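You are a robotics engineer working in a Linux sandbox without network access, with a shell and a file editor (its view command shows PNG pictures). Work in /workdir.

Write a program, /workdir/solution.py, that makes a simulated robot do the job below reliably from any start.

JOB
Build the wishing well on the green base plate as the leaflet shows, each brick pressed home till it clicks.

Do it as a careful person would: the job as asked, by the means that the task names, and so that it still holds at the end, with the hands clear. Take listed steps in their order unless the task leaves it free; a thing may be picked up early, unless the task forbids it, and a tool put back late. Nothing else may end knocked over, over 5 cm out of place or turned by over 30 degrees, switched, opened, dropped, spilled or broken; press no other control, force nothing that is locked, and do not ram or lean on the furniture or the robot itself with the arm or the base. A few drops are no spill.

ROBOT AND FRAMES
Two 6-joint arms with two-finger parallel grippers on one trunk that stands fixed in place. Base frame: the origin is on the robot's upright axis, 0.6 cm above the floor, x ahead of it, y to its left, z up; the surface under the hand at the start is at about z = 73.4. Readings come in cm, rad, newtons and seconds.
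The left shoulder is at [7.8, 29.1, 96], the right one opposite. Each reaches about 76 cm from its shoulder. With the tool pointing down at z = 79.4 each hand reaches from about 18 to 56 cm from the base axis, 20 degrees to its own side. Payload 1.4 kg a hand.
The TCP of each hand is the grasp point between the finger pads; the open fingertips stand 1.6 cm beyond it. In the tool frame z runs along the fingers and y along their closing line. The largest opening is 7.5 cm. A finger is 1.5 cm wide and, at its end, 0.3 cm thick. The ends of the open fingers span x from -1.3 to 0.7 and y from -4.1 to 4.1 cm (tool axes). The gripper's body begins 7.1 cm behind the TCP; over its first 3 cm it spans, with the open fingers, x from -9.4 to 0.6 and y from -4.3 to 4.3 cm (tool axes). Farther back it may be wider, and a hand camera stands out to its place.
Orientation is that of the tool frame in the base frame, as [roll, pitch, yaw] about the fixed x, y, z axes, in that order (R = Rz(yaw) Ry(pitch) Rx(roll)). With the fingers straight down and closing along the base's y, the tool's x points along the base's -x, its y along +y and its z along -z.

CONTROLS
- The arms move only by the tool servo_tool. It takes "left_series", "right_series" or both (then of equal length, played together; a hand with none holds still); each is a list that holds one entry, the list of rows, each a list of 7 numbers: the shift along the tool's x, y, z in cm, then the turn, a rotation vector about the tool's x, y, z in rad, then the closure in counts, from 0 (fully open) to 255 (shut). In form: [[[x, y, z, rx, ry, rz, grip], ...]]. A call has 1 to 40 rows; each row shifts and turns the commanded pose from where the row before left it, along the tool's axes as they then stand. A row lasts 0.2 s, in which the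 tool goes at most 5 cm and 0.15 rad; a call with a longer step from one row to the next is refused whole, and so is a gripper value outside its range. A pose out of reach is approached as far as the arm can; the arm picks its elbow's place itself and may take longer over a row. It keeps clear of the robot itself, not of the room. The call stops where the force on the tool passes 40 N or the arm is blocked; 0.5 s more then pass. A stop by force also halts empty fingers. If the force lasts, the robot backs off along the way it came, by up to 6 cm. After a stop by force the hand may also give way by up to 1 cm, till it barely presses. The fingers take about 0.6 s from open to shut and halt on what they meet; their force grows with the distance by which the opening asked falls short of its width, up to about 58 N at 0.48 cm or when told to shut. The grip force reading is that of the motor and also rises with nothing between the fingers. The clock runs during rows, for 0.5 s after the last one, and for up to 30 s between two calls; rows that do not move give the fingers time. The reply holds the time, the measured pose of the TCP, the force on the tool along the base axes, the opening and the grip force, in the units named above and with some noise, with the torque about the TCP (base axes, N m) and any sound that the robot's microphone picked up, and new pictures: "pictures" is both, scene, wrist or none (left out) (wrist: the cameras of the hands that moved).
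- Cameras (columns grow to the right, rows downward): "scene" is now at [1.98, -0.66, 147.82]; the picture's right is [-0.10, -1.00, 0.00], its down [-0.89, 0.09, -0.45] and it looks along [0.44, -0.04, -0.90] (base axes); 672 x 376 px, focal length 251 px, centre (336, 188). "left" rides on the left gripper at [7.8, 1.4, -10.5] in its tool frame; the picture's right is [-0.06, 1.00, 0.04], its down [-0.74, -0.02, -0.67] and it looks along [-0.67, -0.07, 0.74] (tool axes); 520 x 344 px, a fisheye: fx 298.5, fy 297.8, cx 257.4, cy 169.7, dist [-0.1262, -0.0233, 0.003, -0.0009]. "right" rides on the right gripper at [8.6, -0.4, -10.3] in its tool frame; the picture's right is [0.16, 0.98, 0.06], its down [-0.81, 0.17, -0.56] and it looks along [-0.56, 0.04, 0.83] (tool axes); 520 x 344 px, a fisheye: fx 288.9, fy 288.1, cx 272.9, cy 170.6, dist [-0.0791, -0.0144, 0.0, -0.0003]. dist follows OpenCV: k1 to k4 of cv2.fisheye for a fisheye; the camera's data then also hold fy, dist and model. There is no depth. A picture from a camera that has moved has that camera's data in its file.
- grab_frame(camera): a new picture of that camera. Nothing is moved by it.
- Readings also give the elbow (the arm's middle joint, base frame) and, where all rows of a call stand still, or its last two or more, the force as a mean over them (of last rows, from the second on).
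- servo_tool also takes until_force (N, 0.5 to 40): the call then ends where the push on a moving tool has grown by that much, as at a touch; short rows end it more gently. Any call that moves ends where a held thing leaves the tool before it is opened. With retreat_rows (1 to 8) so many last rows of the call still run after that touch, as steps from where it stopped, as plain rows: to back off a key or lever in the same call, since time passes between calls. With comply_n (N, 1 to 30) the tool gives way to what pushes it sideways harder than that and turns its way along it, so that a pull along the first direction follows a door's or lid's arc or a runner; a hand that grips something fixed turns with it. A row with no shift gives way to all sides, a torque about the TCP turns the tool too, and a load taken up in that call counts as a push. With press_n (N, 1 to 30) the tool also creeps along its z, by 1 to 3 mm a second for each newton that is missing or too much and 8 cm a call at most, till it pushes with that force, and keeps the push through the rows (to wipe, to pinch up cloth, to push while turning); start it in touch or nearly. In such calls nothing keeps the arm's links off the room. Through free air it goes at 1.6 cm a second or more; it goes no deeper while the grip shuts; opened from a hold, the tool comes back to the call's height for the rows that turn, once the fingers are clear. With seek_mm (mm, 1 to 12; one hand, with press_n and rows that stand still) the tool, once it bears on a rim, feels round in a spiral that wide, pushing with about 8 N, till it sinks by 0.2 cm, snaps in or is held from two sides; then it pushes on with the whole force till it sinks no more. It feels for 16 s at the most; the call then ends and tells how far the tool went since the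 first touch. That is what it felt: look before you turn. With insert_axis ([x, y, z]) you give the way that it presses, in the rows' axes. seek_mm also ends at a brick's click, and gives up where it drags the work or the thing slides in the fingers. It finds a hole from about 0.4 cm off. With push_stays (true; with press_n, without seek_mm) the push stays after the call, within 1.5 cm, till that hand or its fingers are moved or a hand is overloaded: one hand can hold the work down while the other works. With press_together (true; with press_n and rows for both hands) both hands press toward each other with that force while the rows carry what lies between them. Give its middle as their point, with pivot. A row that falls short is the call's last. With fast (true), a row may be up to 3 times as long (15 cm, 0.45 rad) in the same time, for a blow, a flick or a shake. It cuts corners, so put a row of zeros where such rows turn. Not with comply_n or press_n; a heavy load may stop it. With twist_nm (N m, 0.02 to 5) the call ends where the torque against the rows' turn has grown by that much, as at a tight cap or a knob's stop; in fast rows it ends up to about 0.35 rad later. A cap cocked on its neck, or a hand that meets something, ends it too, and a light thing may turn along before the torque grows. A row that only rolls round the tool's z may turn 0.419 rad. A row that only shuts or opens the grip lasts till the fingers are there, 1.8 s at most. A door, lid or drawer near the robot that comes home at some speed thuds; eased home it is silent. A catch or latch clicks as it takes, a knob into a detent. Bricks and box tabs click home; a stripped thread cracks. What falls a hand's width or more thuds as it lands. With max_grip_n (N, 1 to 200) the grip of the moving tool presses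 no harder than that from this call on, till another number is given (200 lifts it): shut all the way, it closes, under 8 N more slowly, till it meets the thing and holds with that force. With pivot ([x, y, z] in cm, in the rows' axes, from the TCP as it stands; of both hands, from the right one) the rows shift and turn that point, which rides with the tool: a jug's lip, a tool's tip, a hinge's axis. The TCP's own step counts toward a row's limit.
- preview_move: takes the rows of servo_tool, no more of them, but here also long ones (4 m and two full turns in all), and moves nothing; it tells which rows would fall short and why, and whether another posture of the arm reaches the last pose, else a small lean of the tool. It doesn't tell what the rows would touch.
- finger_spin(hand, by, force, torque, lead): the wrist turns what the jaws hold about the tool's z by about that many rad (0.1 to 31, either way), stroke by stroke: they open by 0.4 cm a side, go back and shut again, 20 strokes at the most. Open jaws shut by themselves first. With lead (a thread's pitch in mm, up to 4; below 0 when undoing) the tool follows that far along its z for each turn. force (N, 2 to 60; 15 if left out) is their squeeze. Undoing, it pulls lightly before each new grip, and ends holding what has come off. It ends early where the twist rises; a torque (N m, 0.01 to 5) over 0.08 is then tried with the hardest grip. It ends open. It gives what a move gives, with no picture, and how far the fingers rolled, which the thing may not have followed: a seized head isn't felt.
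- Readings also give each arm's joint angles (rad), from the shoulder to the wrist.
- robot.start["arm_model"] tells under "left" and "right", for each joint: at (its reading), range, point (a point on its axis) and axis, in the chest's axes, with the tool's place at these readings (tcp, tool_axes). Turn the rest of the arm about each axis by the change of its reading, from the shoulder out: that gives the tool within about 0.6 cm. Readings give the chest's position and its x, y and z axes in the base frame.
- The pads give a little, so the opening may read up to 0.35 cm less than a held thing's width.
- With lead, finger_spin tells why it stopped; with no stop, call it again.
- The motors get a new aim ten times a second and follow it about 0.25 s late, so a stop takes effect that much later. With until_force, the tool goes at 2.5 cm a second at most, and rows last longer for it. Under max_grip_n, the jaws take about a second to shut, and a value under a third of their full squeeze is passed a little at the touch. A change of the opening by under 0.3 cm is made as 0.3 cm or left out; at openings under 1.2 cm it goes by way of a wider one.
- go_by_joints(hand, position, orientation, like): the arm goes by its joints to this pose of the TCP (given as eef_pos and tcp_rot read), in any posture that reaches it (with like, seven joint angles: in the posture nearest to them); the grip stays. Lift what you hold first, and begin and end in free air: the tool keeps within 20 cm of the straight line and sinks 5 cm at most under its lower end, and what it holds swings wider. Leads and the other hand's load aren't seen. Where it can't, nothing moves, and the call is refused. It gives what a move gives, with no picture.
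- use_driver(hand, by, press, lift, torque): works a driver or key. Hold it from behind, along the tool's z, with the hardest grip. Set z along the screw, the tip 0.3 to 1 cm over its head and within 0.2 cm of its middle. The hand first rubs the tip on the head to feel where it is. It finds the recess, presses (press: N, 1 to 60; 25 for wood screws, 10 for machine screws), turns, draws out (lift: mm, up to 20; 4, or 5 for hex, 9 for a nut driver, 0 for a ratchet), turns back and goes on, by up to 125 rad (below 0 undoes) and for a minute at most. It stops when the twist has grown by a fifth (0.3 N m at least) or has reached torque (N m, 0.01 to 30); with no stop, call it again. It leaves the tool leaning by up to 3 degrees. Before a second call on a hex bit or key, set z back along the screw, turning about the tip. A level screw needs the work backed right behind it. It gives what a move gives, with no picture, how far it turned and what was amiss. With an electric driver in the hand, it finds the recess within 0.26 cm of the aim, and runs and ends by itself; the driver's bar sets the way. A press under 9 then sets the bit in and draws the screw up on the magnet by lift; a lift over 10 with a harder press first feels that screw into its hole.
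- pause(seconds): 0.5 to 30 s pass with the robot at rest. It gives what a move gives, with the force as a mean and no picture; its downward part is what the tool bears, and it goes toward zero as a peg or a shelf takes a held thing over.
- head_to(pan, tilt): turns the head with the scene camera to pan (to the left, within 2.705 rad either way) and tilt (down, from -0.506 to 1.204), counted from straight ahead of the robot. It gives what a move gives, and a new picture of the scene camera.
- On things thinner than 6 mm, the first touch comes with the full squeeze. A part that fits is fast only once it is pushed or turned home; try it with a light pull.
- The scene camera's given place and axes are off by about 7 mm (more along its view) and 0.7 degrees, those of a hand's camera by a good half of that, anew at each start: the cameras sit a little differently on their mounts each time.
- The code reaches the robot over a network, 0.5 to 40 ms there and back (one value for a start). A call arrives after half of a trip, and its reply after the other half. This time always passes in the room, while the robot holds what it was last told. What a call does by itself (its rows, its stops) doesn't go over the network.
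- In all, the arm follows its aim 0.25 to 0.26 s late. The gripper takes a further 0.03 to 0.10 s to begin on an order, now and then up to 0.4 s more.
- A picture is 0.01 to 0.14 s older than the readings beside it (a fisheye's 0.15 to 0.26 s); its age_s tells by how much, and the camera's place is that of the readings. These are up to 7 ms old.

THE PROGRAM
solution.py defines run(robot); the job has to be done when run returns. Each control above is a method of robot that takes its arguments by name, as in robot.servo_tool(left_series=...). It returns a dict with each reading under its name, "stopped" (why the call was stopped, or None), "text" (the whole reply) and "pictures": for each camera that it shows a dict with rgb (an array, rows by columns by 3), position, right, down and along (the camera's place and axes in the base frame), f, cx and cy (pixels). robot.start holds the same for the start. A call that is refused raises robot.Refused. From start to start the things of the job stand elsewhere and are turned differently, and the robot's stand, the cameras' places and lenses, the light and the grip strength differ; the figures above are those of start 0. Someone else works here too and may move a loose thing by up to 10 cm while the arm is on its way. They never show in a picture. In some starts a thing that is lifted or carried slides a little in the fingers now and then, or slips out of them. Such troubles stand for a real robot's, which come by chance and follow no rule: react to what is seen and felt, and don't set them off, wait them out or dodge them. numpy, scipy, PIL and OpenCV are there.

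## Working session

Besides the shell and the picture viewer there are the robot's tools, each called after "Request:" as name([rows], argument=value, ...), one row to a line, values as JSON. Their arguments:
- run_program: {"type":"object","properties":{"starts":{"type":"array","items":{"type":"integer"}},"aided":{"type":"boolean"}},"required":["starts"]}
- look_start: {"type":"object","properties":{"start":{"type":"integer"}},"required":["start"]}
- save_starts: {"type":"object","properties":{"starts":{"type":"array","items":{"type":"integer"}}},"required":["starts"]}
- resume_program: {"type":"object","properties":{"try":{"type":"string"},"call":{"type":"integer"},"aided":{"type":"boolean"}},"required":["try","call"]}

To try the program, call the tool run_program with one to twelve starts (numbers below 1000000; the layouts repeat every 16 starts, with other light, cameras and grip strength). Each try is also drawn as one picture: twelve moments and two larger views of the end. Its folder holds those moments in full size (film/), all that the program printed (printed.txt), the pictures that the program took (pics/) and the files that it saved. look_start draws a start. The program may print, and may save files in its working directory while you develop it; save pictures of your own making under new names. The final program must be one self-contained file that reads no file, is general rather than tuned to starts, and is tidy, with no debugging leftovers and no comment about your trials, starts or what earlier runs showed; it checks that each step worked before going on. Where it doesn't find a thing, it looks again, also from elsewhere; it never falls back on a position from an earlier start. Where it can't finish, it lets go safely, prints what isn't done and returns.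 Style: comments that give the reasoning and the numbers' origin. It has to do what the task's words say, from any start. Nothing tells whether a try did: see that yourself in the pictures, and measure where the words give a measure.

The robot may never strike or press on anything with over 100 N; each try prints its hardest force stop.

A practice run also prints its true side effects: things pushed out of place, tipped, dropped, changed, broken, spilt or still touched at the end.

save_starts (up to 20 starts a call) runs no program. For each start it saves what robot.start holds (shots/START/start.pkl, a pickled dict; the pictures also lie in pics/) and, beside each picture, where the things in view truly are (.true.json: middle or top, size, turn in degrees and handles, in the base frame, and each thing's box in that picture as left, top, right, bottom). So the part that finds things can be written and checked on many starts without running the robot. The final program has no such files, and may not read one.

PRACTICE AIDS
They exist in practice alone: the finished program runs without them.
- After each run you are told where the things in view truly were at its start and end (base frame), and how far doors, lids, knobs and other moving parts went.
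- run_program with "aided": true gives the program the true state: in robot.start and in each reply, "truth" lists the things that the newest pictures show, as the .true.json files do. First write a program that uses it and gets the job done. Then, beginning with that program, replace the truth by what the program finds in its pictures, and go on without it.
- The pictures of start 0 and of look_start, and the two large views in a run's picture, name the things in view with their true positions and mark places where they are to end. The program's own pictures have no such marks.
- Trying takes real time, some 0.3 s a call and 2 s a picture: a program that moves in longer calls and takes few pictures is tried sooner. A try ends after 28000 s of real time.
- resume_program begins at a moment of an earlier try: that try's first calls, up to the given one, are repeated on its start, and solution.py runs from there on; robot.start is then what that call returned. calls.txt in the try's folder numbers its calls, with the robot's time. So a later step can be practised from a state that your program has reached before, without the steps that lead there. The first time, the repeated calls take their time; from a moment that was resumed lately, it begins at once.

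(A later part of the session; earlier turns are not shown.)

```bash
cd /workdir && cat mk.sh && wc -l src/*.py && ls runs | tail -20
```

```text
cd /workdir; cat src/p[1-9a-z]_*.py src/rec.py > solution.py; python -c "
import ast;ast.parse(open('solution.py').read())"; python -m pyflakes solution.py 2>/dev/null | head
    93 src/dev.py
    17 src/hook_drill.py
    20 src/hook_drop.py
    70 src/lib0.py
    40 src/lib1.py
    91 src/lib2.py
    94 src/p1_geometry.py
   186 src/p2_shapes.py
   366 src/p3_vision.py
    59 src/p4_kinematics.py
    92 src/p5_survey.py
   169 src/p6_arm.py
   179 src/p7_find.py
    64 src/p8_plan.py
   261 src/p9_site.py
   220 src/pa_choose.py
   508 src/pb_build.py
    64 src/rec.py
  2593 total
023_start10
023_start13
023_start15
023_start2
023_start3
023_start4
023_start7
023_start9
024_start10
024_start13
024_start15
024_start2
024_start3
024_start4
024_start7
024_start9
025_start16
025_start18
025_start22
025_start28
```

```bash
cd /workdir && cat src/pb_build.py
```

```text
# --------------------------------------------------------------------------------------
# Building
# --------------------------------------------------------------------------------------

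BEARING_DOWN = 3.0  # N; enough to find the studs, and little enough to slide on them
# Pressing forces (N). The arm bends under load and cocks a brick that it holds, so the hardest
# presses are left to the fingertips, under which the brick is free to lie flat. Calls stop at 40.
PRESSES_HELD, PRESSES_FREE = (9, 16, 23), (13, 25, 36)
# Ways to search the table: the camera's distance, pictures in a row, and the hand's turn.
SEARCHES = ((28, 5, 0.0), (22, 7, 0.8), (24, 6, -0.8))


def clicked(arm):
    """A brick clicks as it goes home, and pops if it comes loose again."""
    return arm.sounds.count("click") > arm.sounds.count("pop")


class Builder:
    def __init__(self, robot):
        self.robot, self.site = robot, Site(robot)
        self.planner = Planner(self.site)
        self.to_do = list(LEAFLET)
        self.pending = None  # the move whose brick has touched its studs, but is not yet home
        self.presses = 0  # how often that brick has been pressed from above
        self.searches = 0  # how often the brick that is due has been searched for
        self.last_seen = self.origin = None  # its last known place, and its pose when it was taken

    # ---- Finding and taking a brick ----

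    def find(self, kind):
        """The loose bricks of a kind. If one is lacking it looks again, each time from elsewhere."""
        site, tray = self.site, self.site.tray

        def known(match=0.0):
            return [brick for brick in site.stock if brick.kind is kind and brick.match > match]

        needed = sum(entry[1] is kind for entry in self.to_do)
        if site.astray is not kind:
            site.astray = None
        if len(known()) < needed:
            distance, count, turn = SEARCHES[self.searches % len(SEARCHES)]
            self.searches += 1
            site.astray, goal = kind, len(known(CLEAR_MATCH)) + needed - len(known())
            hx, hy = tray.half
            points = [apply(tray.frame, [x, y, 0])
                      for x in (-hx - 4, -4, hx - 6) for y in np.linspace(-hy - 4, hy + 6, count)]
            points.sort(key=lambda point: norm(point - self.last_seen))
            first = [np.r_[self.last_seen[:2], tray.frame[2, 3]], site.plate[:3, 3]]
            site.sweep(first + points, distance, turn, lambda: len(known(CLEAR_MATCH)) >= goal)
        if not known():
            raise Trouble(f"no {kind.name} is to be seen")
        # The set has no spares, so any beyond those still needed are chance patterns.
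        bricks = sorted(known(), key=lambda brick: -brick.match)[:needed]
        return [brick for brick in bricks if site.on_plate(brick.middle)] or bricks

    def look_at(self, arm, brick, T):
        """Hovers over the pose T and looks whether the brick is still there, and what is by it."""
        self.last_seen = brick.middle
        self.site.travel(arm, raised(T, 5.5))
        found = self.site.scan(arm.look(), brick.middle)
        log("  hover", [(b.kind.name, round(b.match, 2), round(tilt_of(b.pose) / DEG), (b.middle - brick.middle).round(1)) for b in found])
        if self.site.on_plate(brick.middle) and brick in self.site.stock:
            self.site.stock.remove(brick)  # among built-in bricks, only a fresh sight will do
        for other in self.site.stock:
            if other.kind is brick.kind and norm(other.middle - brick.middle) < 3:
                return other
        raise Trouble(f"the {brick.kind.name} is not where it was")

    def refine(self, arm, brick, reach, height_spread):
        """Measures a loose brick's pose again from close by."""
        view = arm.look()
        T = inv(view.camera) @ match_near(view, brick.kind, brick.pose, reach)[1]
        prior = near_to(T, [1, 1, height_spread, 0.01, 0.01, 0.1], brick.pose[:3, :3])
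        T, _ = view.fit(alone(brick.kind), T, prior, view.hand)
        match = view.search(alone(brick.kind), T, 0)[0]
        log("  refine", fmt(offset(brick.pose, view.camera @ T)), "%.2f" % match)
        risen = (view.camera @ T - brick.pose)[2, 3]
        if match < 0.75 * GOOD_MATCH * view.shows(brick.kind, T) or abs(risen) > 1:
            self.site.stock.remove(brick)
            raise Trouble(f"the {brick.kind.name} has moved")
        brick.pose = view.camera @ T

    def straddle(self, arm, brick, grasp):
        """Lowers the open fingers round the brick, measuring it anew on the way."""
        hold = tip_corners(brick.pose @ grasp.T)[:, 2].min() - brick.bottom
        depth = brick.top - brick.bottom - hold
        self.site.travel(arm, raised(approach(brick, grasp), depth + 1))
        self.refine(arm, brick, 2, 0.3)
        T = approach(brick, grasp)
        arm.settle(raised(T, depth + 0.3))
        # Pictures leave the height 2 mm open, so for a low hold the tips feel for the ground.
        feel = hold < 0.33
        touched = arm.sink(raised(T, -1.8 * feel))
        above = tip_corners(arm.pose)[:, 2].min() - brick.bottom
        log("  ground" if feel else "  down", "%.2f F %.1f" % (above, arm.support), touched)
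        if touched and above > max(0.5, hold + 0.3):
            raise Trouble("the fingers came down on something")
        if feel:
            brick.pose = raised(brick.pose, max(above, -0.2))
        self.refine(arm, brick, 1.2, 0.02 if feel else 0.1)
        brick.pose = raised(brick.pose, 0.07 * feel)  # what the arm bends under that touch
        for _ in range(3):
            arm.settle(approach(brick, grasp))
            miss = (arm.pose - approach(brick, grasp))[:3, 3]
            if norm(miss[:2]) < 0.2 and abs(miss[2]) < (0.07 if feel else 0.12):
                break

    def pick(self, move, seats):
        """Takes the brick up. Returns the move as it is after a close look at the brick."""
        arm, site = move.grasp.arm, self.site
        arm.gap = 6.0
        brick = self.look_at(arm, move.brick, approach(move.brick, move.grasp))
        move = self.planner.choose([brick], seats, arm)
        if move.brick is None:
            raise Trouble(f"the {brick.kind.name} needs another plan")
        grasp, kind, obstacles = move.grasp, brick.kind, site.obstacles(brick)
        log("  grasp", arm.name, grasp.tilt, grasp.skew, "cost %.1f" % move.cost, "seat" if move.spot is None else move.spot[:3, 3])
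        self.planner.failures.append(approach(brick, grasp))
        # The room beside the brick is shared evenly between it and its neighbours.
        room = obstacles.gap(approach(brick, grasp), hand_balls(arm, 2 * PITCH))
        arm.gap = 2 * PITCH + np.clip(room, 0.7, 1.8) + abs(grasp.skew) / 30
        self.straddle(arm, brick, grasp)
        arm.grip(0)
        # Closing has centred the brick between the fingers and squared it to them.
        slack = offset(arm.pose, approach(brick, grasp)) * [1, 0, 1, 0, 1, 0]
        log("  shut", fmt(slack), arm.opening)
        if not 2.8 < arm.opening < 3.3 + abs(grasp.skew) / 15:
            self.let_go(arm)
            raise Trouble(f"the fingers did not get hold of the {kind.name}")
        site.stock.remove(brick)
        arm.load = Brick(kind, nudge(slack) @ inv(grasp.T))
        self.origin = arm.pose @ arm.load.pose
        arm.move(raised(arm.pose, 3))
        self.see_load(arm, arm.look())
        self.planner.failures.pop()
        return move

    def see_load(self, arm, view, others=()):
        """Measures how the brick sits in the fingers; it may have slid or tipped."""
        kind, before = arm.load.kind, arm.load.pose
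        if arm.opening < 2.7:
            raise Trouble(f"the {kind.name} has slipped from the fingers")
        pads, to_camera = shift(0, 0, TIP_Z - 0.5), inv(arm.mount)
        hiding, tries = view.hand + list(others), []
        for angle in np.array([0, -7, 7, -15, 15, -25, 25]) * DEG:
            tipped = pads @ pose(rot_y(angle)) @ inv(pads) @ before
            match, T = view.search(alone(kind), to_camera @ tipped, 0.9, hiding)
            tries.append((match - 0.3 * abs(angle), T))
        match, T = best(tries)
        slid = norm(offset(to_camera @ before, T)) > 0.18
        if not slid or match < view.search(alone(kind), to_camera @ before, 0, hiding)[0] + 0.03:
            slid, T = False, to_camera @ before

        def prior(T):
            step = offset(pads, arm.mount @ T @ inv(before) @ pads)
            return step / [0.3, 0.1, 0.4 if slid else 0.12, 0.02, 0.15 if slid else 0.015, 0.05]

        T, _ = view.fit(alone(kind), T, prior, hiding)
        arm.load.pose = arm.mount @ T
        self.note = "%s m%.2f%s" % (fmt(offset(pads, arm.load.pose @ inv(before) @ pads)), view.search(alone(kind), T, 0, hiding)[0], " SLID" * slid)
        if not others: log("  load", self.note)

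    def let_go(self, arm):
        """Opens and lifts the hand. Fingers that jam between studs come free as they shut and
        open again a little higher."""
        if not arm.gap:  # let go under load, a brick may spring away
            arm.push(0.5 * UP, tool_tip(arm.pose))
        arm.load, gap = None, arm.gap or np.clip(arm.opening + 1, LOOSE, WIDEST)
        for _ in range(4):
            arm.grip(gap)
            if arm.opening > 3.6:
                arm.move(raised(arm.pose, 4.5), pace=1.5)
                return
            log("   JAMMED", arm.opening)
            arm.settle(raised(arm.pose, 0.4), free=False)
            arm.grip(0)
        raise Trouble("the fingers do not open")

    def set_down(self, arm, spot):
        """Sets the brick down loose, at about that pose."""
        load, self.last_seen = arm.load, spot[:3, 3]
        T = spot @ inv(load.pose)
        self.site.travel(arm, raised(T, 2.5))
        arm.sink(raised(T, -2))
        log("  set down", fmt(offset(spot, arm.pose @ load.pose)))
        if (arm.pose - T)[2, 3] > 1.2 and spot is not self.origin:
            self.planner.failures += [T, T]
            raise Trouble("something lies where a brick was to be set down")
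        if tilt_of(spot) < 10 * DEG:  # else it tips over, and has to be looked for
            self.site.stock.append(Brick(load.kind, levelled(arm.pose @ load.pose)))
        self.let_go(arm)

    def rake(self, brick):
        """Draws a brick along the ground, with the shut fingertips on its top."""
        arm, T, way = self.planner.rake(brick)
        arm.gap = 6.0
        seen = self.look_at(arm, brick, raised(T, -1))
        T = shift(*seen.middle - brick.middle) @ T
        arm.gap = 0
        arm.move(raised(T, 1.5))
        arm.sink(raised(T, -1.6))
        start = arm.pose
        for share in np.linspace(0, 1, int(norm(way) / 2) + 1):
            arm.push(-2.5 * UP, tool_tip(arm.pose), arm.angles(shift(*way * share) @ start))
        seen.pose = shift(*(arm.pose - start)[:2, 3], 0) @ seen.pose
        log("  raked", way, (start - T)[:3, 3], (arm.pose - start)[:3, 3])
        arm.move(raised(arm.pose, 3))

    # ---- Seating it ----

    def neighbours(self, seat):
        """(direction, height) of the bricks that a seat touches at its sides."""
        beside = []
        for other, T, _ in self.site.well:
            if abs((T - seat)[2, 3]) < 0.1 and norm((T - seat)[:2, 3]) < 2.9 * PITCH:
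                corners = apply(inv(seat) @ T, other.corners)[:, :2]
                beside.append((np.sign(corners).mean(0), other.height))
        return beside

    def measure(self, arm, seat):
        """The step from the seat to the held brick, both seen in one picture, and the line of
        sight to it, scaled to a height of 1."""
        site, view = self.site, arm.look()
        site.track(view, moved(inv(arm.mount) @ arm.load.pose, alone(arm.load.kind)))
        self.see_load(arm, view, moved(inv(view.camera) @ site.plate, site.well))
        miss = offset(site.plate @ seat, arm.pose @ arm.load.pose)
        sight = miss[:3] - (inv(site.plate @ seat) @ view.camera)[:3, 3]
        log("   miss", fmt(miss), "hand", self.note)
        return miss, sight / sight[2]

    def at_rest(self, seat, place, sight, lowest):
        """Where a brick most likely is that something bears over its seat.

        A picture tells a direction to half a millimetre and a distance three times worse. So
        the brick is put where on the line of sight it can rest: caught by the studs (down to
        the lowest height), on top of them, on a neighbour, or stuck between two."""
        beside, options = self.neighbours(seat), [(6, place)]
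        for level in [*np.arange(STUD_H, lowest - 0.02, -0.03), *(height for _, height in beside)]:
            spot = place + sight * (level - place[2])
            faults = [max(spot[:2] @ way, 0) for way, height in beside if height > level]
            faults.append(min((max(-spot[:2] @ way, 0) for way, height in beside if height == level),
                              default=0))
            faults.append(norm(spot[:2]) if level < STUD_H else 0.08)
            options.append((((level - place[2]) / 0.13) ** 2 + (norm(faults) / 0.05) ** 2, spot))
        return cheapest(options)[1]

    def slide(self, arm, seat, miss, stuck):
        """Slides the brick back by its miss, and a little more, while it bears on the studs.

        Friction makes the joints miss by a millimetre, and the studs allow half of that. But
        once they have caught the brick, the loose base plate just goes along with it. If it
        has been stuck, it goes farther, and along one row of studs and then the other."""
        goal, start = self.site.plate @ seat, arm.pose
        back = -miss[:2] * ((1, 1), (0, 1), (1, 0))[stuck]
        way = goal[:3, :2] @ back / (norm(back) + 1e-6)
        q = arm.angles(goal @ shift(*miss[:2] + back, miss[2]) @ inv(goal @ nudge(miss)) @ start)
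        for sideways in (0.4, 0.8, 1.2, 1.7, 2.3, 3):
            arm.push(sideways * way - BEARING_DOWN * UP, (start @ arm.load.pose)[:3, 3], q, pace=0.3)
            gone = ((arm.pose - start) @ arm.load.pose)[:3, 3]
            if gone @ way > norm(back) + 0.12 + 0.08 * stuck or gone[2] < -0.25:
                break
        log("   slide", stuck, sideways, (goal[:3, :3].T @ gone * 10).round(1))

    def press(self, arm, point, forces):
        """Presses down harder and harder till it clicks, and eases off again.

        Then a held brick is let go before the load is gone: the unbending arm would prise it up."""
        start, heard = arm.pose, len(arm.sounds)
        for force in forces:
            arm.push(-force * UP, point, pace=0.9, still=1)
            if clicked(arm):
                break
        log("   press", force, arm.sounds[heard:], ((arm.pose - start)[:3, 3] * 10).round(1))
        arm.push(-0.3 * force * UP, point, pace=2.5)
        arm.gap = LOOSE if arm.load and clicked(arm) else 0
        arm.push(-UP, point, pace=1.5)

    def berth(self, seat):
        """A brick comes down this far from its seat, so as to miss the neighbours' edges."""
        return -0.3 * sum((way for way, _ in self.neighbours(seat)), np.zeros(2))

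    def tool_over(self, arm, seat, height):
        return self.site.plate @ seat @ shift(*self.berth(seat), height) @ inv(arm.load.pose)

    def bring_over(self, arm, seat):
        """Carries the brick to just over its seat, correcting by what the pictures show."""
        shoulder = max((height for _, height in self.neighbours(seat)), default=0)
        summit = max(kind.top + (T - seat)[2, 3] for kind, T, _ in self.site.well)
        for _ in range(3):
            self.site.travel(arm, self.tool_over(arm, seat, summit + 1.6))
            if norm(self.measure(arm, seat)[0][:2]) < 1.2:
                break
        for _ in range(5):
            arm.settle(self.tool_over(arm, seat, shoulder + 0.85))
            self.measure(arm, seat)
            left = offset(self.tool_over(arm, seat, 0) @ arm.load.pose, arm.pose @ arm.load.pose)
            if norm(left[:2]) < 0.35 and norm(left[3:]) < 2.5 * DEG:
                return
        raise Trouble(f"the {arm.load.kind.name} does not come to rest over its seat")

    def feel_for_studs(self, arm, seat):
        """Lowers the held brick, and slides it till the studs catch it.

        A picture hardly tells a near miss from a catch, so it has to stay put through a slide."""
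        kind, slid, stuck, place = arm.load.kind, False, 0, 9 * UP
        for _ in range(12):
            if place[2] > STUD_H + 0.01:
                arm.sink(self.tool_over(arm, seat, 0))
            arm.push(-BEARING_DOWN * UP, (arm.pose @ arm.load.pose)[:3, 3])
            miss, sight = self.measure(arm, seat)
            before, place = place, self.at_rest(seat, miss[:3], sight, 0.26)
            log("    rests", (place * 10).round(1))
            stuck = stuck + 1 if norm(place - before) < 0.07 else 0
            square = norm(place[:2]) < 0.15 and abs(miss[5]) < 0.04 / kind.half[0] ** 0.4
            caught = place[2] < STUD_H - 0.01 and (stuck > 1 or square and place[2] > 0.2)
            if clicked(arm) or slid and caught:
                return
            if norm(place[:2]) > 0.7 or norm(miss[3:5]) > 6 * DEG or stuck > 2:
                arm.move(raised(arm.pose, 1), self.tool_over(arm, seat, place[2] + 0.8))
                self.measure(arm, seat)
                place = 9 * UP
            else:  # from a neighbour's top it has to go to its berth first
                aside = self.berth(seat) * (place[2] > STUD_H + 0.2)
                self.slide(arm, seat, np.r_[place[:2] - aside, place[2], miss[3:]], stuck)
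                slid = True
        raise Trouble(f"the {kind.name} does not find its studs")

    def put_on(self, move):
        """Seats the held brick, presses it and lets go."""
        arm, self.pending = move.grasp.arm, None
        self.feel_for_studs(arm, move.seat)
        self.pending = move
        if arm.load.kind is not TILE:  # it is so low that the fingers would jam between the studs
            self.press(arm, (arm.pose @ arm.load.pose)[:3, 3], PRESSES_HELD)
        self.let_go(arm)

    def see_seat(self, arm, kind, seat):
        """The step from a seat to the brick that stands on it. None if there is none."""
        site, view = self.site, arm.look()
        site.track(view, moved(inv(view.camera) @ site.plate @ seat, alone(kind)))
        plate = inv(view.camera) @ site.plate
        others = view.hand + moved(plate, site.well)
        match, T = view.search(alone(kind), plate @ seat @ shift(0, 0, 0.15), 0.6)
        T, _ = view.fit(alone(kind), T, near_to(plate @ seat, [0.2, 0.2, 0.3, 0.05, 0.05, 0.05]), others)
        miss = offset(plate @ seat, T)
        sight = miss[:3] - inv(plate @ seat)[:3, 3]
        raw = miss[2]
        miss[:3] = self.at_rest(seat, miss[:3], sight / sight[2], 0)
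        log("   check", fmt(miss), "rawz %.1f" % (raw * 10), "m%.2f" % match, arm.sounds)
        return miss if match > 0.25 and norm(miss[:2]) < 0.6 and miss[2] > -0.3 else None

    def press_on_top(self, arm, point):
        """Presses on a point with the lower corner of the shut fingertips."""
        corners = tip_corners(arm.pose)
        share = np.clip(0.5 + (corners[0, 2] - corners[1, 2]) / 0.25, 0.1, 0.9)
        T = shift(*point - (1 - share) * corners[0] - share * corners[1]) @ arm.pose
        if arm.gap:
            arm.grip(0)
        arm.move(raised(T, 1.2))
        arm.sink(raised(T, -1.2))
        self.press(arm, apply(arm.pose @ inv(T), point), PRESSES_FREE)
        arm.move(raised(arm.pose, 2.5))

    def make_sure(self):
        """The pending brick has to look home and to have clicked.

        Till then it is pressed from above where it stands highest. A long one takes more force
        than the arm may give, so it goes down end by end. One that will not sink is seated anew."""
        site, move = self.site, self.pending
        grasp, seat, arm, kind = move.grasp, move.seat, move.grasp.arm, move.brick.kind
        rounds = 6 if kind.half[0] > 2 else 4
        for count in range(rounds + 1):
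            above = raised(site.plate @ seat @ grasp.T, 4.5)
            if norm((arm.pose - above)[:3, 3]) > 2.5:
                site.travel(arm, above)
            miss = self.see_seat(arm, kind, seat)
            if miss is None:
                site.lost = clicked(arm)  # then it cannot have gone, so the view must be wrong
                if not site.lost:
                    self.pending, self.last_seen = None, (site.plate @ seat)[:3, 3]
                    site.stock.append(Brick(kind, raised(site.plate @ seat, STUD_H)))
                raise Trouble(f"the {kind.name} is not on its seat")
            # Clicks at the same moment are heard as one, so after pops the last sound decides.
            heard = clicked(arm) or (arm.sounds[-1:] == ["click"] and self.presses > 1)
            if norm(miss[:2]) < 0.2 and miss[2] < 0.2 and (heard or self.presses > 11):
                if not heard:
                    print(f"The {kind.name} sits flush, but no click was heard.")
                site.well.append((kind, seat, len(site.well)))
                self.to_do = [entry for entry in self.to_do if norm((entry[2] - seat)[:3, 3]) > 0.1]
                self.pending, self.searches, site.vouched = None, 0, False
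                return
            if norm(miss[:2]) > 0.15 or miss[2] > (0.5 if count < rounds / 2 else 0.25):
                break
            if count == rounds:
                raise Trouble(f"the {kind.name} does not click")
            spot = np.clip(np.array([-miss[4], miss[3]]) / (3 * DEG), -0.55, 0.55)
            if kind.half[0] > 2:
                spot[0] = 3.0 * (-1) ** count
            elif kind is SLOPE:
                spot[0] = -0.45
            self.press_on_top(arm, apply(site.plate @ seat, [*spot, miss[2] + kind.top]))
            self.presses += 1
        log("  REGRASP")
        T, arm.gap = levelled(site.plate @ seat @ nudge(miss)) @ grasp.T, LOOSE
        arm.move(raised(T, kind.top + 0.5))
        arm.sink(T)
        arm.grip(0)
        arm.load = Brick(kind, inv(grasp.T))
        self.put_on(move)

    # ---- The whole job ----

    def advance(self):
        """Makes one move toward the next brick of the leaflet."""
        if self.pending:
            self.make_sure()
            return
        step, kind, _ = self.to_do[0]
        seats = [seat for s, k, seat in self.to_do if (s, k) == (step, kind)]
        bricks = self.find(kind)
        move = self.planner.choose(bricks, seats)
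        log("STEP", step, kind.name, "t=%.0f" % self.robot.last["time_s"], "cost %.1f" % move.cost, move.brick and move.brick.middle)
        if move.brick is None:
            self.rake(min(bricks, key=lambda brick: brick.middle[0]))
            return
        arm = move.grasp.arm
        move = self.pick(move, seats)
        if move.seat is None:
            self.set_down(arm, move.spot)
            return
        self.bring_over(arm, move.seat)
        arm.sounds, self.presses = [], 0
        self.put_on(move)

    def recover(self):
        """Empties the hands, gently, and lifts them clear. A brick that has touched its studs is
        left there, since it may hold fast and would take the loose base plate along."""
        site = self.site
        site.astray = self.to_do[0][1] if self.to_do else None
        for arm in site.working[:]:
            arm.regain_aim()
            if arm.load and self.pending:
                self.let_go(arm)
            elif arm.load:
                arm.grip(0)
                if arm.opening < 1.5:
                    arm.load, self.last_seen = None, tool_tip(arm.pose)
            if site.tray and tool_tip(arm.pose)[2] < site.plate[2, 3] + 16:
                arm.move(raised(arm.pose, 3.5))
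            if site.lost:
                site.relocate(arm)
            if arm.load:
                ways = self.planner.set_downs(arm.load.kind, arm, inv(arm.load.pose), site.obstacles())
                self.set_down(arm, cheapest([(0 if site.lost else np.inf, self.origin), *ways])[1])
        if site.lost:
            site.overlook()
            site.relocate(site.nearest_arm(site.plate[:3, 3]))
        if site.lost:
            raise Trouble("the base plate is not to be made out")

    def persist(self, action, done, tries):
        """Repeats an action till its purpose is served, putting things right after a mishap."""
        reasons, tidy = ["it took too many moves"], True
        for _ in range(tries):
            try:
                if not tidy:
                    self.recover()
                tidy = True
                action()
                if done():
                    return
            except (Trouble, self.robot.Refused) as trouble:
                reasons.append(str(trouble))
                log("TROUBLE", trouble)
                tidy = False
                if reasons.count(str(trouble)) > 4:
                    break
        with suppress(Trouble, self.robot.Refused):
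            self.recover()
        raise Trouble(reasons[-1])

    def take_stock(self):
        site = self.site
        hx, side = site.tray.half[0], site.working[0].side
        self.planner.face_plate()
        self.last_seen = site.plate[:3, 3]
        site.sweep([apply(site.tray.frame, [x, y * side, 0])
                    for y in (28, 0, -28) for x in (1 - hx, hx - 9)[::1 if y else -1]], 29)
        log("stock", sorted(b.kind.name for b in site.stock))

    def build(self):
        try:
            self.persist(self.site.get_bearings, lambda: True, 4)
            self.persist(self.take_stock, lambda: True, 3)
            while self.to_do:
                left = len(self.to_do)
                self.persist(self.advance, lambda: len(self.to_do) < left, 20)
            print("The wishing well is built.")
        except Trouble as trouble:
            print(f"Stopped, since {trouble}. Not built in:",
                  ", ".join(f"{kind.name} (step {step})" for step, kind, _ in self.to_do))
        for arm in self.site.working[:]:
            with suppress(Trouble):
                self.persist(lambda: self.site.park(arm), lambda: True, 3)


def run(robot):
    Builder(robot).build()
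```

```bash
cd /workdir && cat src/p9_site.py src/p6_arm.py src/rec.py
```

```text
# --------------------------------------------------------------------------------------
# The building site: what stands where, and the ways between
# --------------------------------------------------------------------------------------

TABLE_Z = 73.4  # the task's rough figure; the true height is found in the hands' pictures
BIAS_SPREAD = np.array([1.3, 1.6, 2.2, 2.7, 1.5, 2.2]) * DEG  # makes "2 to 6 degrees" in all


class Site:
    """Knows the arms, the base plate with what is built on it, and the loose bricks."""

    def __init__(self, robot):
        self.robot = robot
        self.arms = Arm(robot, "left", 1), Arm(robot, "right", -1)
        self.working = list(self.arms)  # the arms that are not parked
        self.plate = self.tray = None
        self.well = [(BASE, np.eye(4), 0)]  # as parts, in the base plate's frame
        self.stock = []
        self.astray = None  # the kind of a brick that may lie on any face, and on the plate too
        self.lost = False  # the base plate was not where it was expected
        self.vouched = False  # its pose has been confirmed since the last brick went on

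    def well_boxes(self):
        return [box for kind, T, _ in moved(self.plate, self.well) for box in brick_boxes(kind, T)]

    def obstacles(self, without=None):
        boxes = ROBOT_BOXES + (tray_boxes(self.tray) + self.well_boxes() if self.tray else [])
        for brick in self.stock:
            if brick is not without:
                boxes += brick_boxes(brick.kind, brick.pose)
        return Obstacles(boxes)

    def fly(self, arm, goal):
        """Goes up, over all that is in the way, and straight down to the goal."""
        start, obstacles = arm.pose, self.obstacles()
        balls = hand_balls(arm, max(arm.gap, arm.opening), arm.load)
        ends = posture(arm.side, start), posture(arm.side, goal)
        count = int(max(norm((goal - start)[:2, 3]) / 2.2, np.abs(np.diff(ends, axis=0)).max() / 0.1))
        path = [tool_pose(arm.side, q) for q in np.linspace(*ends, count + 2)]
        heights = np.linspace(start[2, 3], goal[2, 3], len(path))
        if arm.load:  # a brick is carried no higher than need be
            heights[:] = heights.min()
        for i, T in enumerate(path):
            while (heights[i] < TABLE_Z + 30
                   and obstacles.gap(raised(T, heights[i] - T[2, 3]), balls) < 1.6):
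                heights[i] += 0.5
        heights = ndimage.maximum_filter1d(heights, 5)  # the lagging arm cuts corners
        path = [raised(T, height - T[2, 3]) for T, height in zip(path, heights)]
        arm.move(*path, goal, pace=3.2)

    def park(self, arm):
        """Takes the hand out to its side, clear of the table and of the scene camera's view."""
        outward = rot_z(1.3 * arm.side)
        self.fly(arm, pose(outward @ DOWN, arm_base(arm.side) + outward @ [22, 0, -1]))
        self.working.remove(arm)

    def travel(self, arm, goal):
        """Only one arm is over the table at a time, so the two cannot meet."""
        for other in self.working[:]:
            if other is not arm:
                self.park(other)
        self.working = [arm]
        self.fly(arm, goal)

    def gaze(self, arm, point, distance, yaw=None, tilt=0):
        """Takes a picture with the point that far off and above the fingers in the picture,
        or from the nearest such pose that the arm can take."""
        ahead = bearing(arm, point)
        roll = 0 if yaw is None else wrap(yaw - ahead)
        obstacles, balls = self.obstacles(), hand_balls(arm, WIDEST, arm.load)
        choices = product(range(-20, 50, 5), (0, 4, 8, 13, 20), (1, 0.7, 0.4, 0), (0, -0.4, 0.4))
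        for lean, further, share, aside in sorted(choices, key=lambda c: (
                abs(c[0] - tilt) / 15) ** 2 + (c[1] / 5) ** 2 + 5 * (1 - c[2]) + 2 * abs(c[3])):
            ray = arm.lens.rays(arm.lens.centre * (1 + aside, 0.55))
            T = (pose(rot_z(ahead + roll * share) @ rot_y(-lean * DEG) @ DOWN, point)
                 @ shift(*-apply(arm.mount, ray * (distance + further))))
            if (arm.leeway(T) > 0.1 and tool_tip(T)[2] > point[2] + 6
                    and obstacles.gap(T, balls) > 2):
                self.travel(arm, T)
                return arm.look()
        raise Trouble("there is no place to look from")

    def nearest_arm(self, point):
        return min(self.arms, key=lambda arm: norm(point - arm_base(arm.side)))

    def overlook(self):
        """Finds the base plate and the tray with the scene camera."""
        for arm in self.working[:]:
            self.park(arm)
        frame = shift(45, 0, TABLE_Z + TRAY_FLOOR) if self.plate is None else self.plate
        for pan, tilt in ((0, 1.05), (-0.5, 0.95), (0.5, 0.95)):
            picture = self.robot.head_to(pan=pan, tilt=tilt)["pictures"]["scene"]
            view = View(picture, Lens(picture), camera_pose(picture))
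            plate, match = green_square(view, frame)
            if match > 0.45:
                self.plate = plate
                return view
        raise Trouble("the green base plate is nowhere to be seen")

    def see_well(self, view, held=(), lean=0.015):
        """Measures the base plate's pose, with all that is built on it, in a hand's picture.

        Also returns how sure that is: about 1 if it is right, and seldom over 0.8 if not."""
        green, hiding = green_mask(view), view.hand + list(held)

        def fits(start):
            """Rows of studs also match when they are one off, and the green outline may be
            hardly in view. So each gives a first guess, and both have a say in the result."""
            guess = inv(view.camera) @ start
            prior = near_to(guess, [1, 1, 0.7, lean, lean, 0.1])
            by_outline = view.fit_outline(alone(BASE), guess, green, prior,
                                          hiding + moved(guess, self.well[1:]))
            for T in (by_outline, view.search(self.well, guess, 2, hiding)[1]):
                T, gain = view.fit(self.well, T, prior, hiding, steps=(2,))
                sure = (view.search(self.well, T, 0, hiding)[0] + 0.4 * view.outline_share(
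                    alone(BASE), T, green, hiding + moved(T, self.well[1:])))
                yield gain * sure, sure, T, prior

        found = list(fits(levelled(self.plate)))
        if best(found)[1] < 0.92:  # the plate is loose, and may have been moved
            square = green_square(view, levelled(self.plate))[0]
            found += [*fits(square), *fits(pose(self.plate[:3, :3], square[:3, 3]))]
        _, sure, T, prior = best(found)
        return view.camera @ view.fit(self.well, T, prior, hiding, steps=(1,))[0], sure

    def track(self, view, held):
        """Follows the loose base plate in a picture from close by."""
        plate, sure = self.see_well(view, held)
        jumped = norm((plate - self.plate)[:2, 3]) > 0.8
        log("   well sure %.2f jump %.1f" % (sure, norm((plate - self.plate)[:2, 3]))) if sure < 0.85 or jumped else None
        if sure < (0.9 if jumped else 0.4 if self.vouched else 0.82):
            self.lost = True
            raise Trouble("the base plate is not where it was")
        self.plate, self.vouched = plate, True

    def relocate(self, arm):
        """Looks for the base plate from so far off that all of it is in view."""
        held = moved(inv(arm.mount) @ arm.load.pose, alone(arm.load.kind)) if arm.load else ()
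        sights = []
        for across, tilt in ((0, 0), (10, -15), (-10, 15)):
            view = self.gaze(arm, self.plate[:3, 3] + (0, across, 0), 33, tilt=tilt)
            sights.append(self.see_well(view, held)[::-1])
            log("   relocate %.2f" % sights[-1][0], (sights[-1][1] - self.plate)[:3, 3])
            if sights[-1][0] > 0.88:
                break
        sure, plate = best(sights)
        if sure > 0.65:
            self.plate, self.lost, self.vouched = levelled(plate), False, True

    def get_bearings(self):
        """Finds each joint's bias, and the base plate's pose, from pictures of the level plate.

        The postures differ widely, so that each joint shows in them."""
        scene = self.overlook()
        self.tray, sights = Tray(scene, self.plate), []
        for arm in sorted(self.arms, key=lambda arm: -norm(self.plate[:3, 3] - arm_base(arm.side))):
            arm.gap, mounts = 5.1, []
            for roll, tilt, distance in ((0, -15, 33), (1.2, 0, 22), (0, 30, 26), (-1.2, 0, 22)):
                middle = self.plate[:3, 3]
                view = self.gaze(arm, middle, distance, bearing(arm, middle) + roll, tilt)
                mounts.append(offset(arm.stated_mount, arm.find_mount(view)))
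                log(" mount", arm.name, fmt(mounts[-1]))
                sights.append((arm, arm.q, inv(view.camera) @ self.see_well(view, lean=0.07)[0]))
            arm.mount = arm.stated_mount @ nudge(np.median(mounts, axis=0))
        eye = scene.camera[:3, 3]
        sight_line = (self.plate[:3, 3] - eye) / norm(self.plate[:3, 3] - eye)

        def errors(x):
            plate, bias = pose(rot_z(x[3]), x[:3]), dict(zip(self.arms, x[4:].reshape(2, 6)))
            misfits = [offset(plate, tool_pose(arm.side, q + bias[arm]) @ arm.mount @ seen)
                       / [0.12, 0.12, 0.15, 0.006, 0.006, 0.005] for arm, q, seen in sights]
            return np.r_[np.ravel(misfits), (x[4:].reshape(2, 6) / BIAS_SPREAD).ravel(),
                         np.cross(x[:3] - eye, sight_line) / 1.2]

        fit = least_squares(errors, np.r_[self.plate[:3, 3], yaw_of(self.plate), np.zeros(12)],
                            x_scale="jac", loss="soft_l1")
        fit = least_squares(errors, fit.x, x_scale="jac", loss="cauchy", f_scale=2)
        log("bearings", fit.x[:4], np.degrees(fit.x[4:]).round(1), "cost", fit.cost, "worst", np.abs(fit.fun).max())
        log(fit.fun[:48].reshape(8, 6).T.round(1))
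        if np.sum(np.abs(fit.fun[:6 * len(sights)]).reshape(-1, 6).max(1) > 7) > 1:
            raise Trouble("the pictures of the base plate disagree")
        for arm, bias in zip(self.arms, fit.x[4:].reshape(2, 6)):
            arm.bias = bias
        # The tray is measured anew, at the true height and with the plate as its landmark.
        seen_at = eye + sight_line * (fit.x[2] - eye[2]) / sight_line[2]
        scene.camera = shift(*fit.x[:3] - seen_at) @ scene.camera
        self.plate = pose(rot_z(fit.x[3]), fit.x[:3])
        self.tray = Tray(scene, self.plate)

    def on_plate(self, point):
        return np.abs(apply(inv(self.plate), point)[:2]).max() < 7

    def bricks_about(self, view, wanted):
        """The bricks that may be lying at the wanted places of the tray and the table."""
        view = view.narrowed(moved(inv(view.camera) @ self.plate, self.well[1:]))
        spots, found = list(busy_spots(view, self.tray)), []
        narrow = self.astray and focused(view, self.astray)
        spots += [brick.middle for brick in self.stock
                  if all(norm((brick.middle - spot)[:2]) > 1.5 for spot in spots)]
        for point in spots:
            if wanted(point) and not self.on_plate(point):
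                ground = self.tray.ground(point)
                found += filter(None, (brick_at(view, kinds, point, ground) for kinds in SHAPES))
                found += strays_at(narrow, self.astray, point, ground) if narrow else []
        # The table's edge is not known for sure, but beyond it lie the floor's patterns.
        return [brick for brick in found if brick.match > 0.55 or self.tray.from_edge(brick.middle) > -1]

    def strays_on_plate(self, view, wanted):
        """The same for the base plate. There a brick counts by what the well leaves unexplained."""
        obstacles = Obstacles(self.well_boxes())
        spots = [apply(T, [x, y, kind.top + 1]) for kind, T, _ in self.well
                 for x, y in product(*(np.arange(PITCH - h, h, 2 * PITCH) for h in kind.half))]
        spots = [spot for spot in spots if wanted(apply(self.plate, spot))
                 and obstacles.gap(self.plate, np.array([[*spot, 0]])) > -0.3]
        if not (self.astray and spots and view.shows(BASE, inv(view.camera) @ self.plate) > 0.4):
            return
        plate, sure = self.see_well(view)
        T = inv(view.camera) @ plate
        bare, narrow = view.compare(self.well, T, view.hand, 1)[0], focused(view, self.astray)
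        for point in apply(plate, spots) if sure > 0.65 else ():
            for brick in strays_at(narrow, self.astray, point, point[2] - 1):
                parts = self.well + moved(inv(plate) @ brick.pose, alone(brick.kind))
                score = (view.compare(parts, T, view.hand, 1)[0] - bare) * brick.match ** 2
                log("    on plate", apply(inv(plate), brick.middle), "tilt %.0f m %.2f" % (tilt_of(brick.pose) / DEG, brick.match), round(score), round(brick.score)) if _VERB else 0
                if score > 0.25 * brick.score:
                    yield Brick(brick.kind, brick.pose, brick.match, score)

    def scan(self, view, around=None):
        """Brings the list of loose bricks up to date with a picture, or its part round a point."""
        def wanted(point):
            ray = point - view.camera[:3, 3]
            return (norm(ray) < 40 and self.tray.inset(point) > -20
                    and apply(inv(self.tray.frame), point)[0] < self.tray.half[0] + 2
                    and (-ray[2] > 0.5 * norm(ray) if around is None else norm(point - around) < 9))

        found = winners([*self.bricks_about(view, wanted), *self.strays_on_plate(view, wanted)])
        for old in self.stock[:]:
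            T = inv(view.camera) @ old.pose
            rivals = [new for new in found if new.overlaps(old)]
            plain = wanted(old.middle) and norm(T[:3, 3]) < 27 and view.shows(old.kind, T) > 0.9
            # The hand's shadow may spoil a known brick's colour, but it leaves its shape.
            gone = plain and (rivals or self.on_plate(old.middle)
                              or view.search(alone(old.kind), T, 1.5)[0] < GOOD_MATCH)
            if gone or any(new.kind is old.kind or new.score > old.score for new in rivals):
                self.stock.remove(old)
            else:
                found = [new for new in found if new not in rivals]
        self.stock += found
        return found

    def sweep(self, points, distance, turn=0.0, enough=lambda: False):
        """Looks at points with the nearer hand, turned by that much against the tray."""
        for point in points:
            if enough():
                return
            arm = self.nearest_arm(point)
            arm.gap = WIDEST
            found = self.scan(self.gaze(arm, point, distance, yaw_of(self.tray.frame) + turn, -10))
            log(" sweep", np.round(point), len(self.stock), [(b.middle.round(), round(b.match, 2), round(tilt_of(b.pose) / DEG)) for b in found if b.kind is self.astray])


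# --------------------------------------------------------------------------------------
# Moving an arm
# --------------------------------------------------------------------------------------

# Each joint acts as a spring toward its aim (N cm per rad, from the force readings under
# load), and its friction stops it about this short of the aim (rad).
STIFFNESS = np.array([8000, 8000, 8000, 1000, 1000, 1000])
FRICTION = np.array([0.0027, 0.0062, 0.0032, 0.0023, 0.003, 0.003])
WIDEST = 7.5  # the fingers' opening


class Trouble(Exception):
    """A step has not worked out. It may be tried again after a new look."""


def tool_tip(T):
    return apply(T, [0, 0, TIP_Z])


def bearing(arm, point):
    x, y, _ = point - arm_base(arm.side)
    return np.arctan2(y, x)


class Arm:
    """One arm. Its poses are true ones, as far as the joints' bias is known."""

    def __init__(self, robot, name, side):
        self.robot, self.name, self.side = robot, name, side
        self.bias = np.zeros(6)  # the true angles less the read ones
        self.sag = np.zeros(6)  # how far the joints rest from their aim, friction apart
        self.gap = WIDEST  # the opening that the next move asks for
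        self.load = None  # the brick in the fingers, with its pose in the tool's frame
        self.sounds = []
        self.read(robot.start)
        self.aim, self.adrift = self.stated, False
        picture = robot.start["pictures"][name]
        self.lens = Lens(picture)
        self.stated_mount = self.mount = inv(self.stated) @ camera_pose(picture)

    def read(self, reply):
        turn = Rotation.from_euler("xyz", reply[self.name + "_tcp_rot"])
        self.stated = pose(turn.as_matrix(), reply[self.name + "_eef_pos"])
        self.q = posture(self.side, self.stated)
        self.opening = reply[self.name + "_opening"]
        self.support = reply[self.name + "_contact_force"][2]
        self.sounds += re.findall("click|pop", str(reply.get("heard")))

    @property
    def pose(self):
        return tool_pose(self.side, self.q + self.bias)

    def angles(self, T):
        """What the joints read with the tool truly at T."""
        return posture(self.side, T) - self.bias

    def leeway(self, T):
        q = posture(self.side, T)
        return min(leeway(q), leeway(q - self.bias))

    def play(self, postures=(), pace=2.0, still=0, pictures="none"):
        """Moves the aim through these joint angles at that pace (cm a row), then waits."""
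        closure, rows, aims = int(round(255 * (1 - self.gap / WIDEST))), [], [self.aim]
        for q in postures:
            start = posture(self.side, aims[-1])
            end = np.clip(q + self.sag, LOWEST - 0.03, HIGHEST + 0.03)
            step = offset(aims[-1], tool_pose(self.side, end))
            count = int(max(norm(step[:3]) / pace, norm(step[3:]) / 0.12)) + 1
            aims += [tool_pose(self.side, q) for q in np.linspace(start, end, count + 1)[1:]]
        aims += [aims[-1]] * still
        for before, after in zip(aims, aims[1:]):
            rows.append([*map(float, offset(before, after)), closure])
        for first in range(0, len(rows), 40):
            part = rows[first:first + 40]
            reply = self.robot.servo_tool(**{self.name + "_series": [part]}, pictures=pictures)
            self.read(reply)
            self.aim = aims[first + len(part)]
            fell_short = re.search("out of reach|would meet", reply["text"])
            if reply["stopped"] or fell_short:
                self.aim = self.stated
                self.adrift = "now the measured" not in reply["text"]
                raise Trouble(f"the {self.name} arm stopped ({reply['stopped'] or fell_short[0]})")
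        return reply

    def regain_aim(self):
        """Rows count from the last aim, which a broken-off call leaves unknown: this sets it."""
        if self.adrift:
            self.aim = raised(self.stated, 0.5)
            angles = Rotation.from_matrix(self.aim[:3, :3]).as_euler("xyz")
            with suppress(self.robot.Refused):
                self.read(self.robot.go_by_joints(hand=self.name, position=self.aim[:3, 3].tolist(),
                                                  orientation=angles.tolist()))
                self.adrift = False

    def learn_sag(self, before):
        """After a move through free air: what friction does not explain of the lag is sag."""
        lag = posture(self.side, self.aim) - self.q - self.sag
        friction = np.where(np.abs(self.q - before) > 0.003, np.sign(self.q - before) * FRICTION,
                            np.clip(lag, -FRICTION, FRICTION))
        self.sag = self.sag + 0.3 * np.clip(lag - friction, -0.015, 0.015)

    def move(self, *path, pace=2.0):
        """Goes straight from pose to pose, and ends in free air."""
        postures, before = [], self.q
        start = tool_pose(self.side, posture(self.side, self.aim) - self.sag + self.bias)
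        for A, B in zip((start,) + path, path):
            step = offset(A, B)
            shares = np.linspace(0, 1, int(norm(step[:3]) / pace * 1.1) + 2)[1:]
            postures += [self.angles(A @ nudge(step * share)) for share in shares]
        self.play(postures, pace)
        self.learn_sag(([before] + postures)[-2])

    def settle(self, T, free=True):
        """Makes a short, exact move: each joint aims beyond its goal by what friction takes."""
        before, goal = self.q, self.angles(T)
        self.play([goal + np.clip(3 * (goal - before), -FRICTION, FRICTION)], pace=0.9)
        if free:
            self.learn_sag(before)

    def sink(self, T):
        """Lowers the tool to T in steps that press with a few newtons at the most.

        Returns whether something bore it on the way. Friction alone can hold the arm back or
        show as a force, so it takes both signs together."""
        step = 0.7
        for _ in range(14):
            before = self.pose[2, 3] - T[2, 3]
            self.settle(raised(T, max(before - step, 0.7 - step)), free=False)
            left = self.pose[2, 3] - T[2, 3]
            if left < 0.2:
                break
            if before - left < max(min(step, before) - 0.3, 0.1):
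                if self.support > 2.4 or step - (before - left) > 1.3:
                    return True
                step += 0.3
        return False

    def push(self, force, point, q=None, pace=0.6, still=0):
        """Winds the joints' springs up from the angles q, so that the point pushes with just
        that force. Aiming straight beyond it would also push sideways, on so soft a wrist."""
        wrench = np.r_[force, np.cross(point - self.pose[:3, 3], force)]
        torques = jacobian(self.side, self.q + self.bias).T @ wrench
        self.play([(self.q if q is None else q) + torques / STIFFNESS], pace, still)

    def grip(self, gap):
        self.gap = gap
        self.play(still=1)

    def look(self):
        """A picture with the arm at rest."""
        picture = self.play(still=1, pictures="wrist")["pictures"][self.name]
        hand = moved(inv(self.mount), finger_parts(self.opening) + [(PALM, np.eye(4), "palm")])
        return View(picture, self.lens, self.pose @ self.mount, hand)

    def find_mount(self, view):
        """Finds where the camera truly sits from the dark fingers in its picture."""
        bright = cv2.GaussianBlur(view.rgb, (0, 0), 1).max(2)
        rows, cols = np.array(bright.shape) // 5
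        dark = bright < cv2.threshold(bright[rows:-rows, cols:-cols], 0, 1, cv2.THRESH_OTSU)[0]
        fingers, tool = finger_parts(self.opening), inv(self.stated_mount)

        def prior(T):
            return offset(self.stated_mount, inv(T)) / [0.5, 0.5, 0.7, 0.005, 0.005, 0.005]

        palm = [(PALM, tool, "palm")]
        tool = view.fit_outline(fingers, tool, dark & ~green_mask(view), prior, palm)
        return inv(view.fit(fingers, tool, prior, palm)[0])



# ---- development recorder (not part of the final program) ----
import pickle as _pk, time as _tm, traceback as _tb
np.set_printoptions(precision=2,suppress=True,linewidth=200)
_LOG=open('exp.txt','w'); _R=None
def log(*a): print('%3d'%(_R.n if _R else 0),*a,file=_LOG,flush=True)
def fmt(d): return '[%4.1f %4.1f %4.1f|%4.1f %4.1f %4.1f]'%(*d[:3]*10,*np.degrees(d[3:]))
class _Rec:
    def __init__(s, robot):
        s._r=robot; s.start=robot.start; s.Refused=robot.Refused; s.n=0; s.last=robot.start
        s.f=open('log.pkl','wb'); s.put('start',{},robot.start)
    def put(s,name,k,o):
        o=dict(o); o['pictures']={c:{**p,'rgb':cv2.imencode('.png',np.asarray(p['rgb']))[1]} for c,p in (o.get('pictures') or {}).items()}
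        _pk.dump((s.n,name,k,o),s.f); s.f.flush()
    def __getattr__(s,name):
        fn=getattr(s._r,name)
        def call(**k):
            o=fn(**k); s.n+=1; s.put(name,k,o); s.last=o
            x=[l for l in o['text'].split('\n') if l and not l.startswith(('left_','right_','chest','head','time_s','left joints','right joints','stops so'))]
            if x or o['stopped']: log('      !',o['stopped'] or '',' | '.join(x)[:300])
            return o
        return call
_ST=open('state.pkl','wb')
_look=Arm.look
def _look2(self):
    v=_look(self); S=globals().get('_S')
    if S: _pk.dump(dict(n=_R.n,arm=self.name,bias=self.bias,mount=self.mount,plate=S.plate,tray=S.tray and (S.tray.frame,S.tray.half),well=[(k.name,T) for k,T,_ in S.well],stock=[(b.kind.name,b.pose) for b in S.stock],load=self.load and (self.load.kind.name,self.load.pose)),_ST); _ST.flush()
    return v
Arm.look=_look2
_init=Site.__init__
def _init2(self,robot): globals()['_S']=self; _init(self,robot)
Site.__init__=_init2
import io as _io, base64 as _b64
_KINDS={k.name:k for k in globals().values() if isinstance(k,Kind)}
class _P(_pk.Pickler):
    def persistent_id(s,o):
        if isinstance(o,Kind): return ('kind',o.name)
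        if isinstance(o,_Rec): return ('robot',0)
        if isinstance(o,type) and globals().get(o.__name__) is o and o.__module__==__name__: return ('type',o.__name__)
        if isinstance(o,Lens): return ('lens',_pk.dumps({**o.__dict__,'tables':{}}))
class _U(_pk.Unpickler):
    def persistent_load(s,p):
        if p[0]=='lens':
            l=Lens.__new__(Lens); l.__dict__=_pk.loads(p[1]); return l
        return _KINDS[p[1]] if p[0]=='kind' else _R if p[0]=='robot' else globals()[p[1]]
_SN=open('snaps.pkl','wb')
_adv=Builder.advance
def _adv2(self):
    b=_io.BytesIO(); _P(b).dump(self); _pk.dump((_R.n,b.getvalue()),_SN); _SN.flush()
    if _R.n>_LIMIT: raise SystemExit
    return _adv(self)
Builder.advance=_adv2
_VERB=0; _RESUME=None; _LIMIT=1400; _DONE=set()
_run=run
def run(robot):
    global _R,_S
    _R=_Rec(robot); t=_tm.time()
    with suppress(SystemExit):
      if _RESUME:
        _R.n=_RESUME[0]; B=_U(_io.BytesIO(_b64.b64decode(_RESUME[1]))).load(); _S=B.site
        Site.get_bearings=Builder.take_stock=lambda self: None
        B.build()
      else: _run(_R)
    log('END sim %.0f s cpu %.0f s real %.0f s'%(_R.last['time_s'],_tm.process_time(),_tm.time()-t))
```

```bash
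cd /workdir && export OMP_NUM_THREADS=1 OPENBLAS_NUM_THREADS=1 && sh mk.sh && tail -5 solution.py && timeout 500 python tmp/plan2.py 024_start4 2>&1 | tail -25
```

```text
        _R.n=_RESUME[0]; B=_U(_io.BytesIO(_b64.b64decode(_RESUME[1]))).load(); _S=B.site
        Site.get_bearings=Builder.take_stock=lambda self: None
        B.build()
      else: _run(_R)
    log('END sim %.0f s cpu %.0f s real %.0f s'%(_R.last['time_s'],_tm.process_time(),_tm.time()-t))
024_start4: facing [58. 82.] bl:R30>R10(6) gr:L10>R10(1) gr:R30s-12>R15(1) gr:R10(2) gr:R25(6) wh:L10>R10(0) wh: pi:R20(0) pi:L10>R10(0) br:R10(4) pu:R30>R15(0) pu:R20(0) pu:R20(1) pu:RAKEl25[-7.  4.]>L20>R15(0) pu: ye:R15(0) 6s
```

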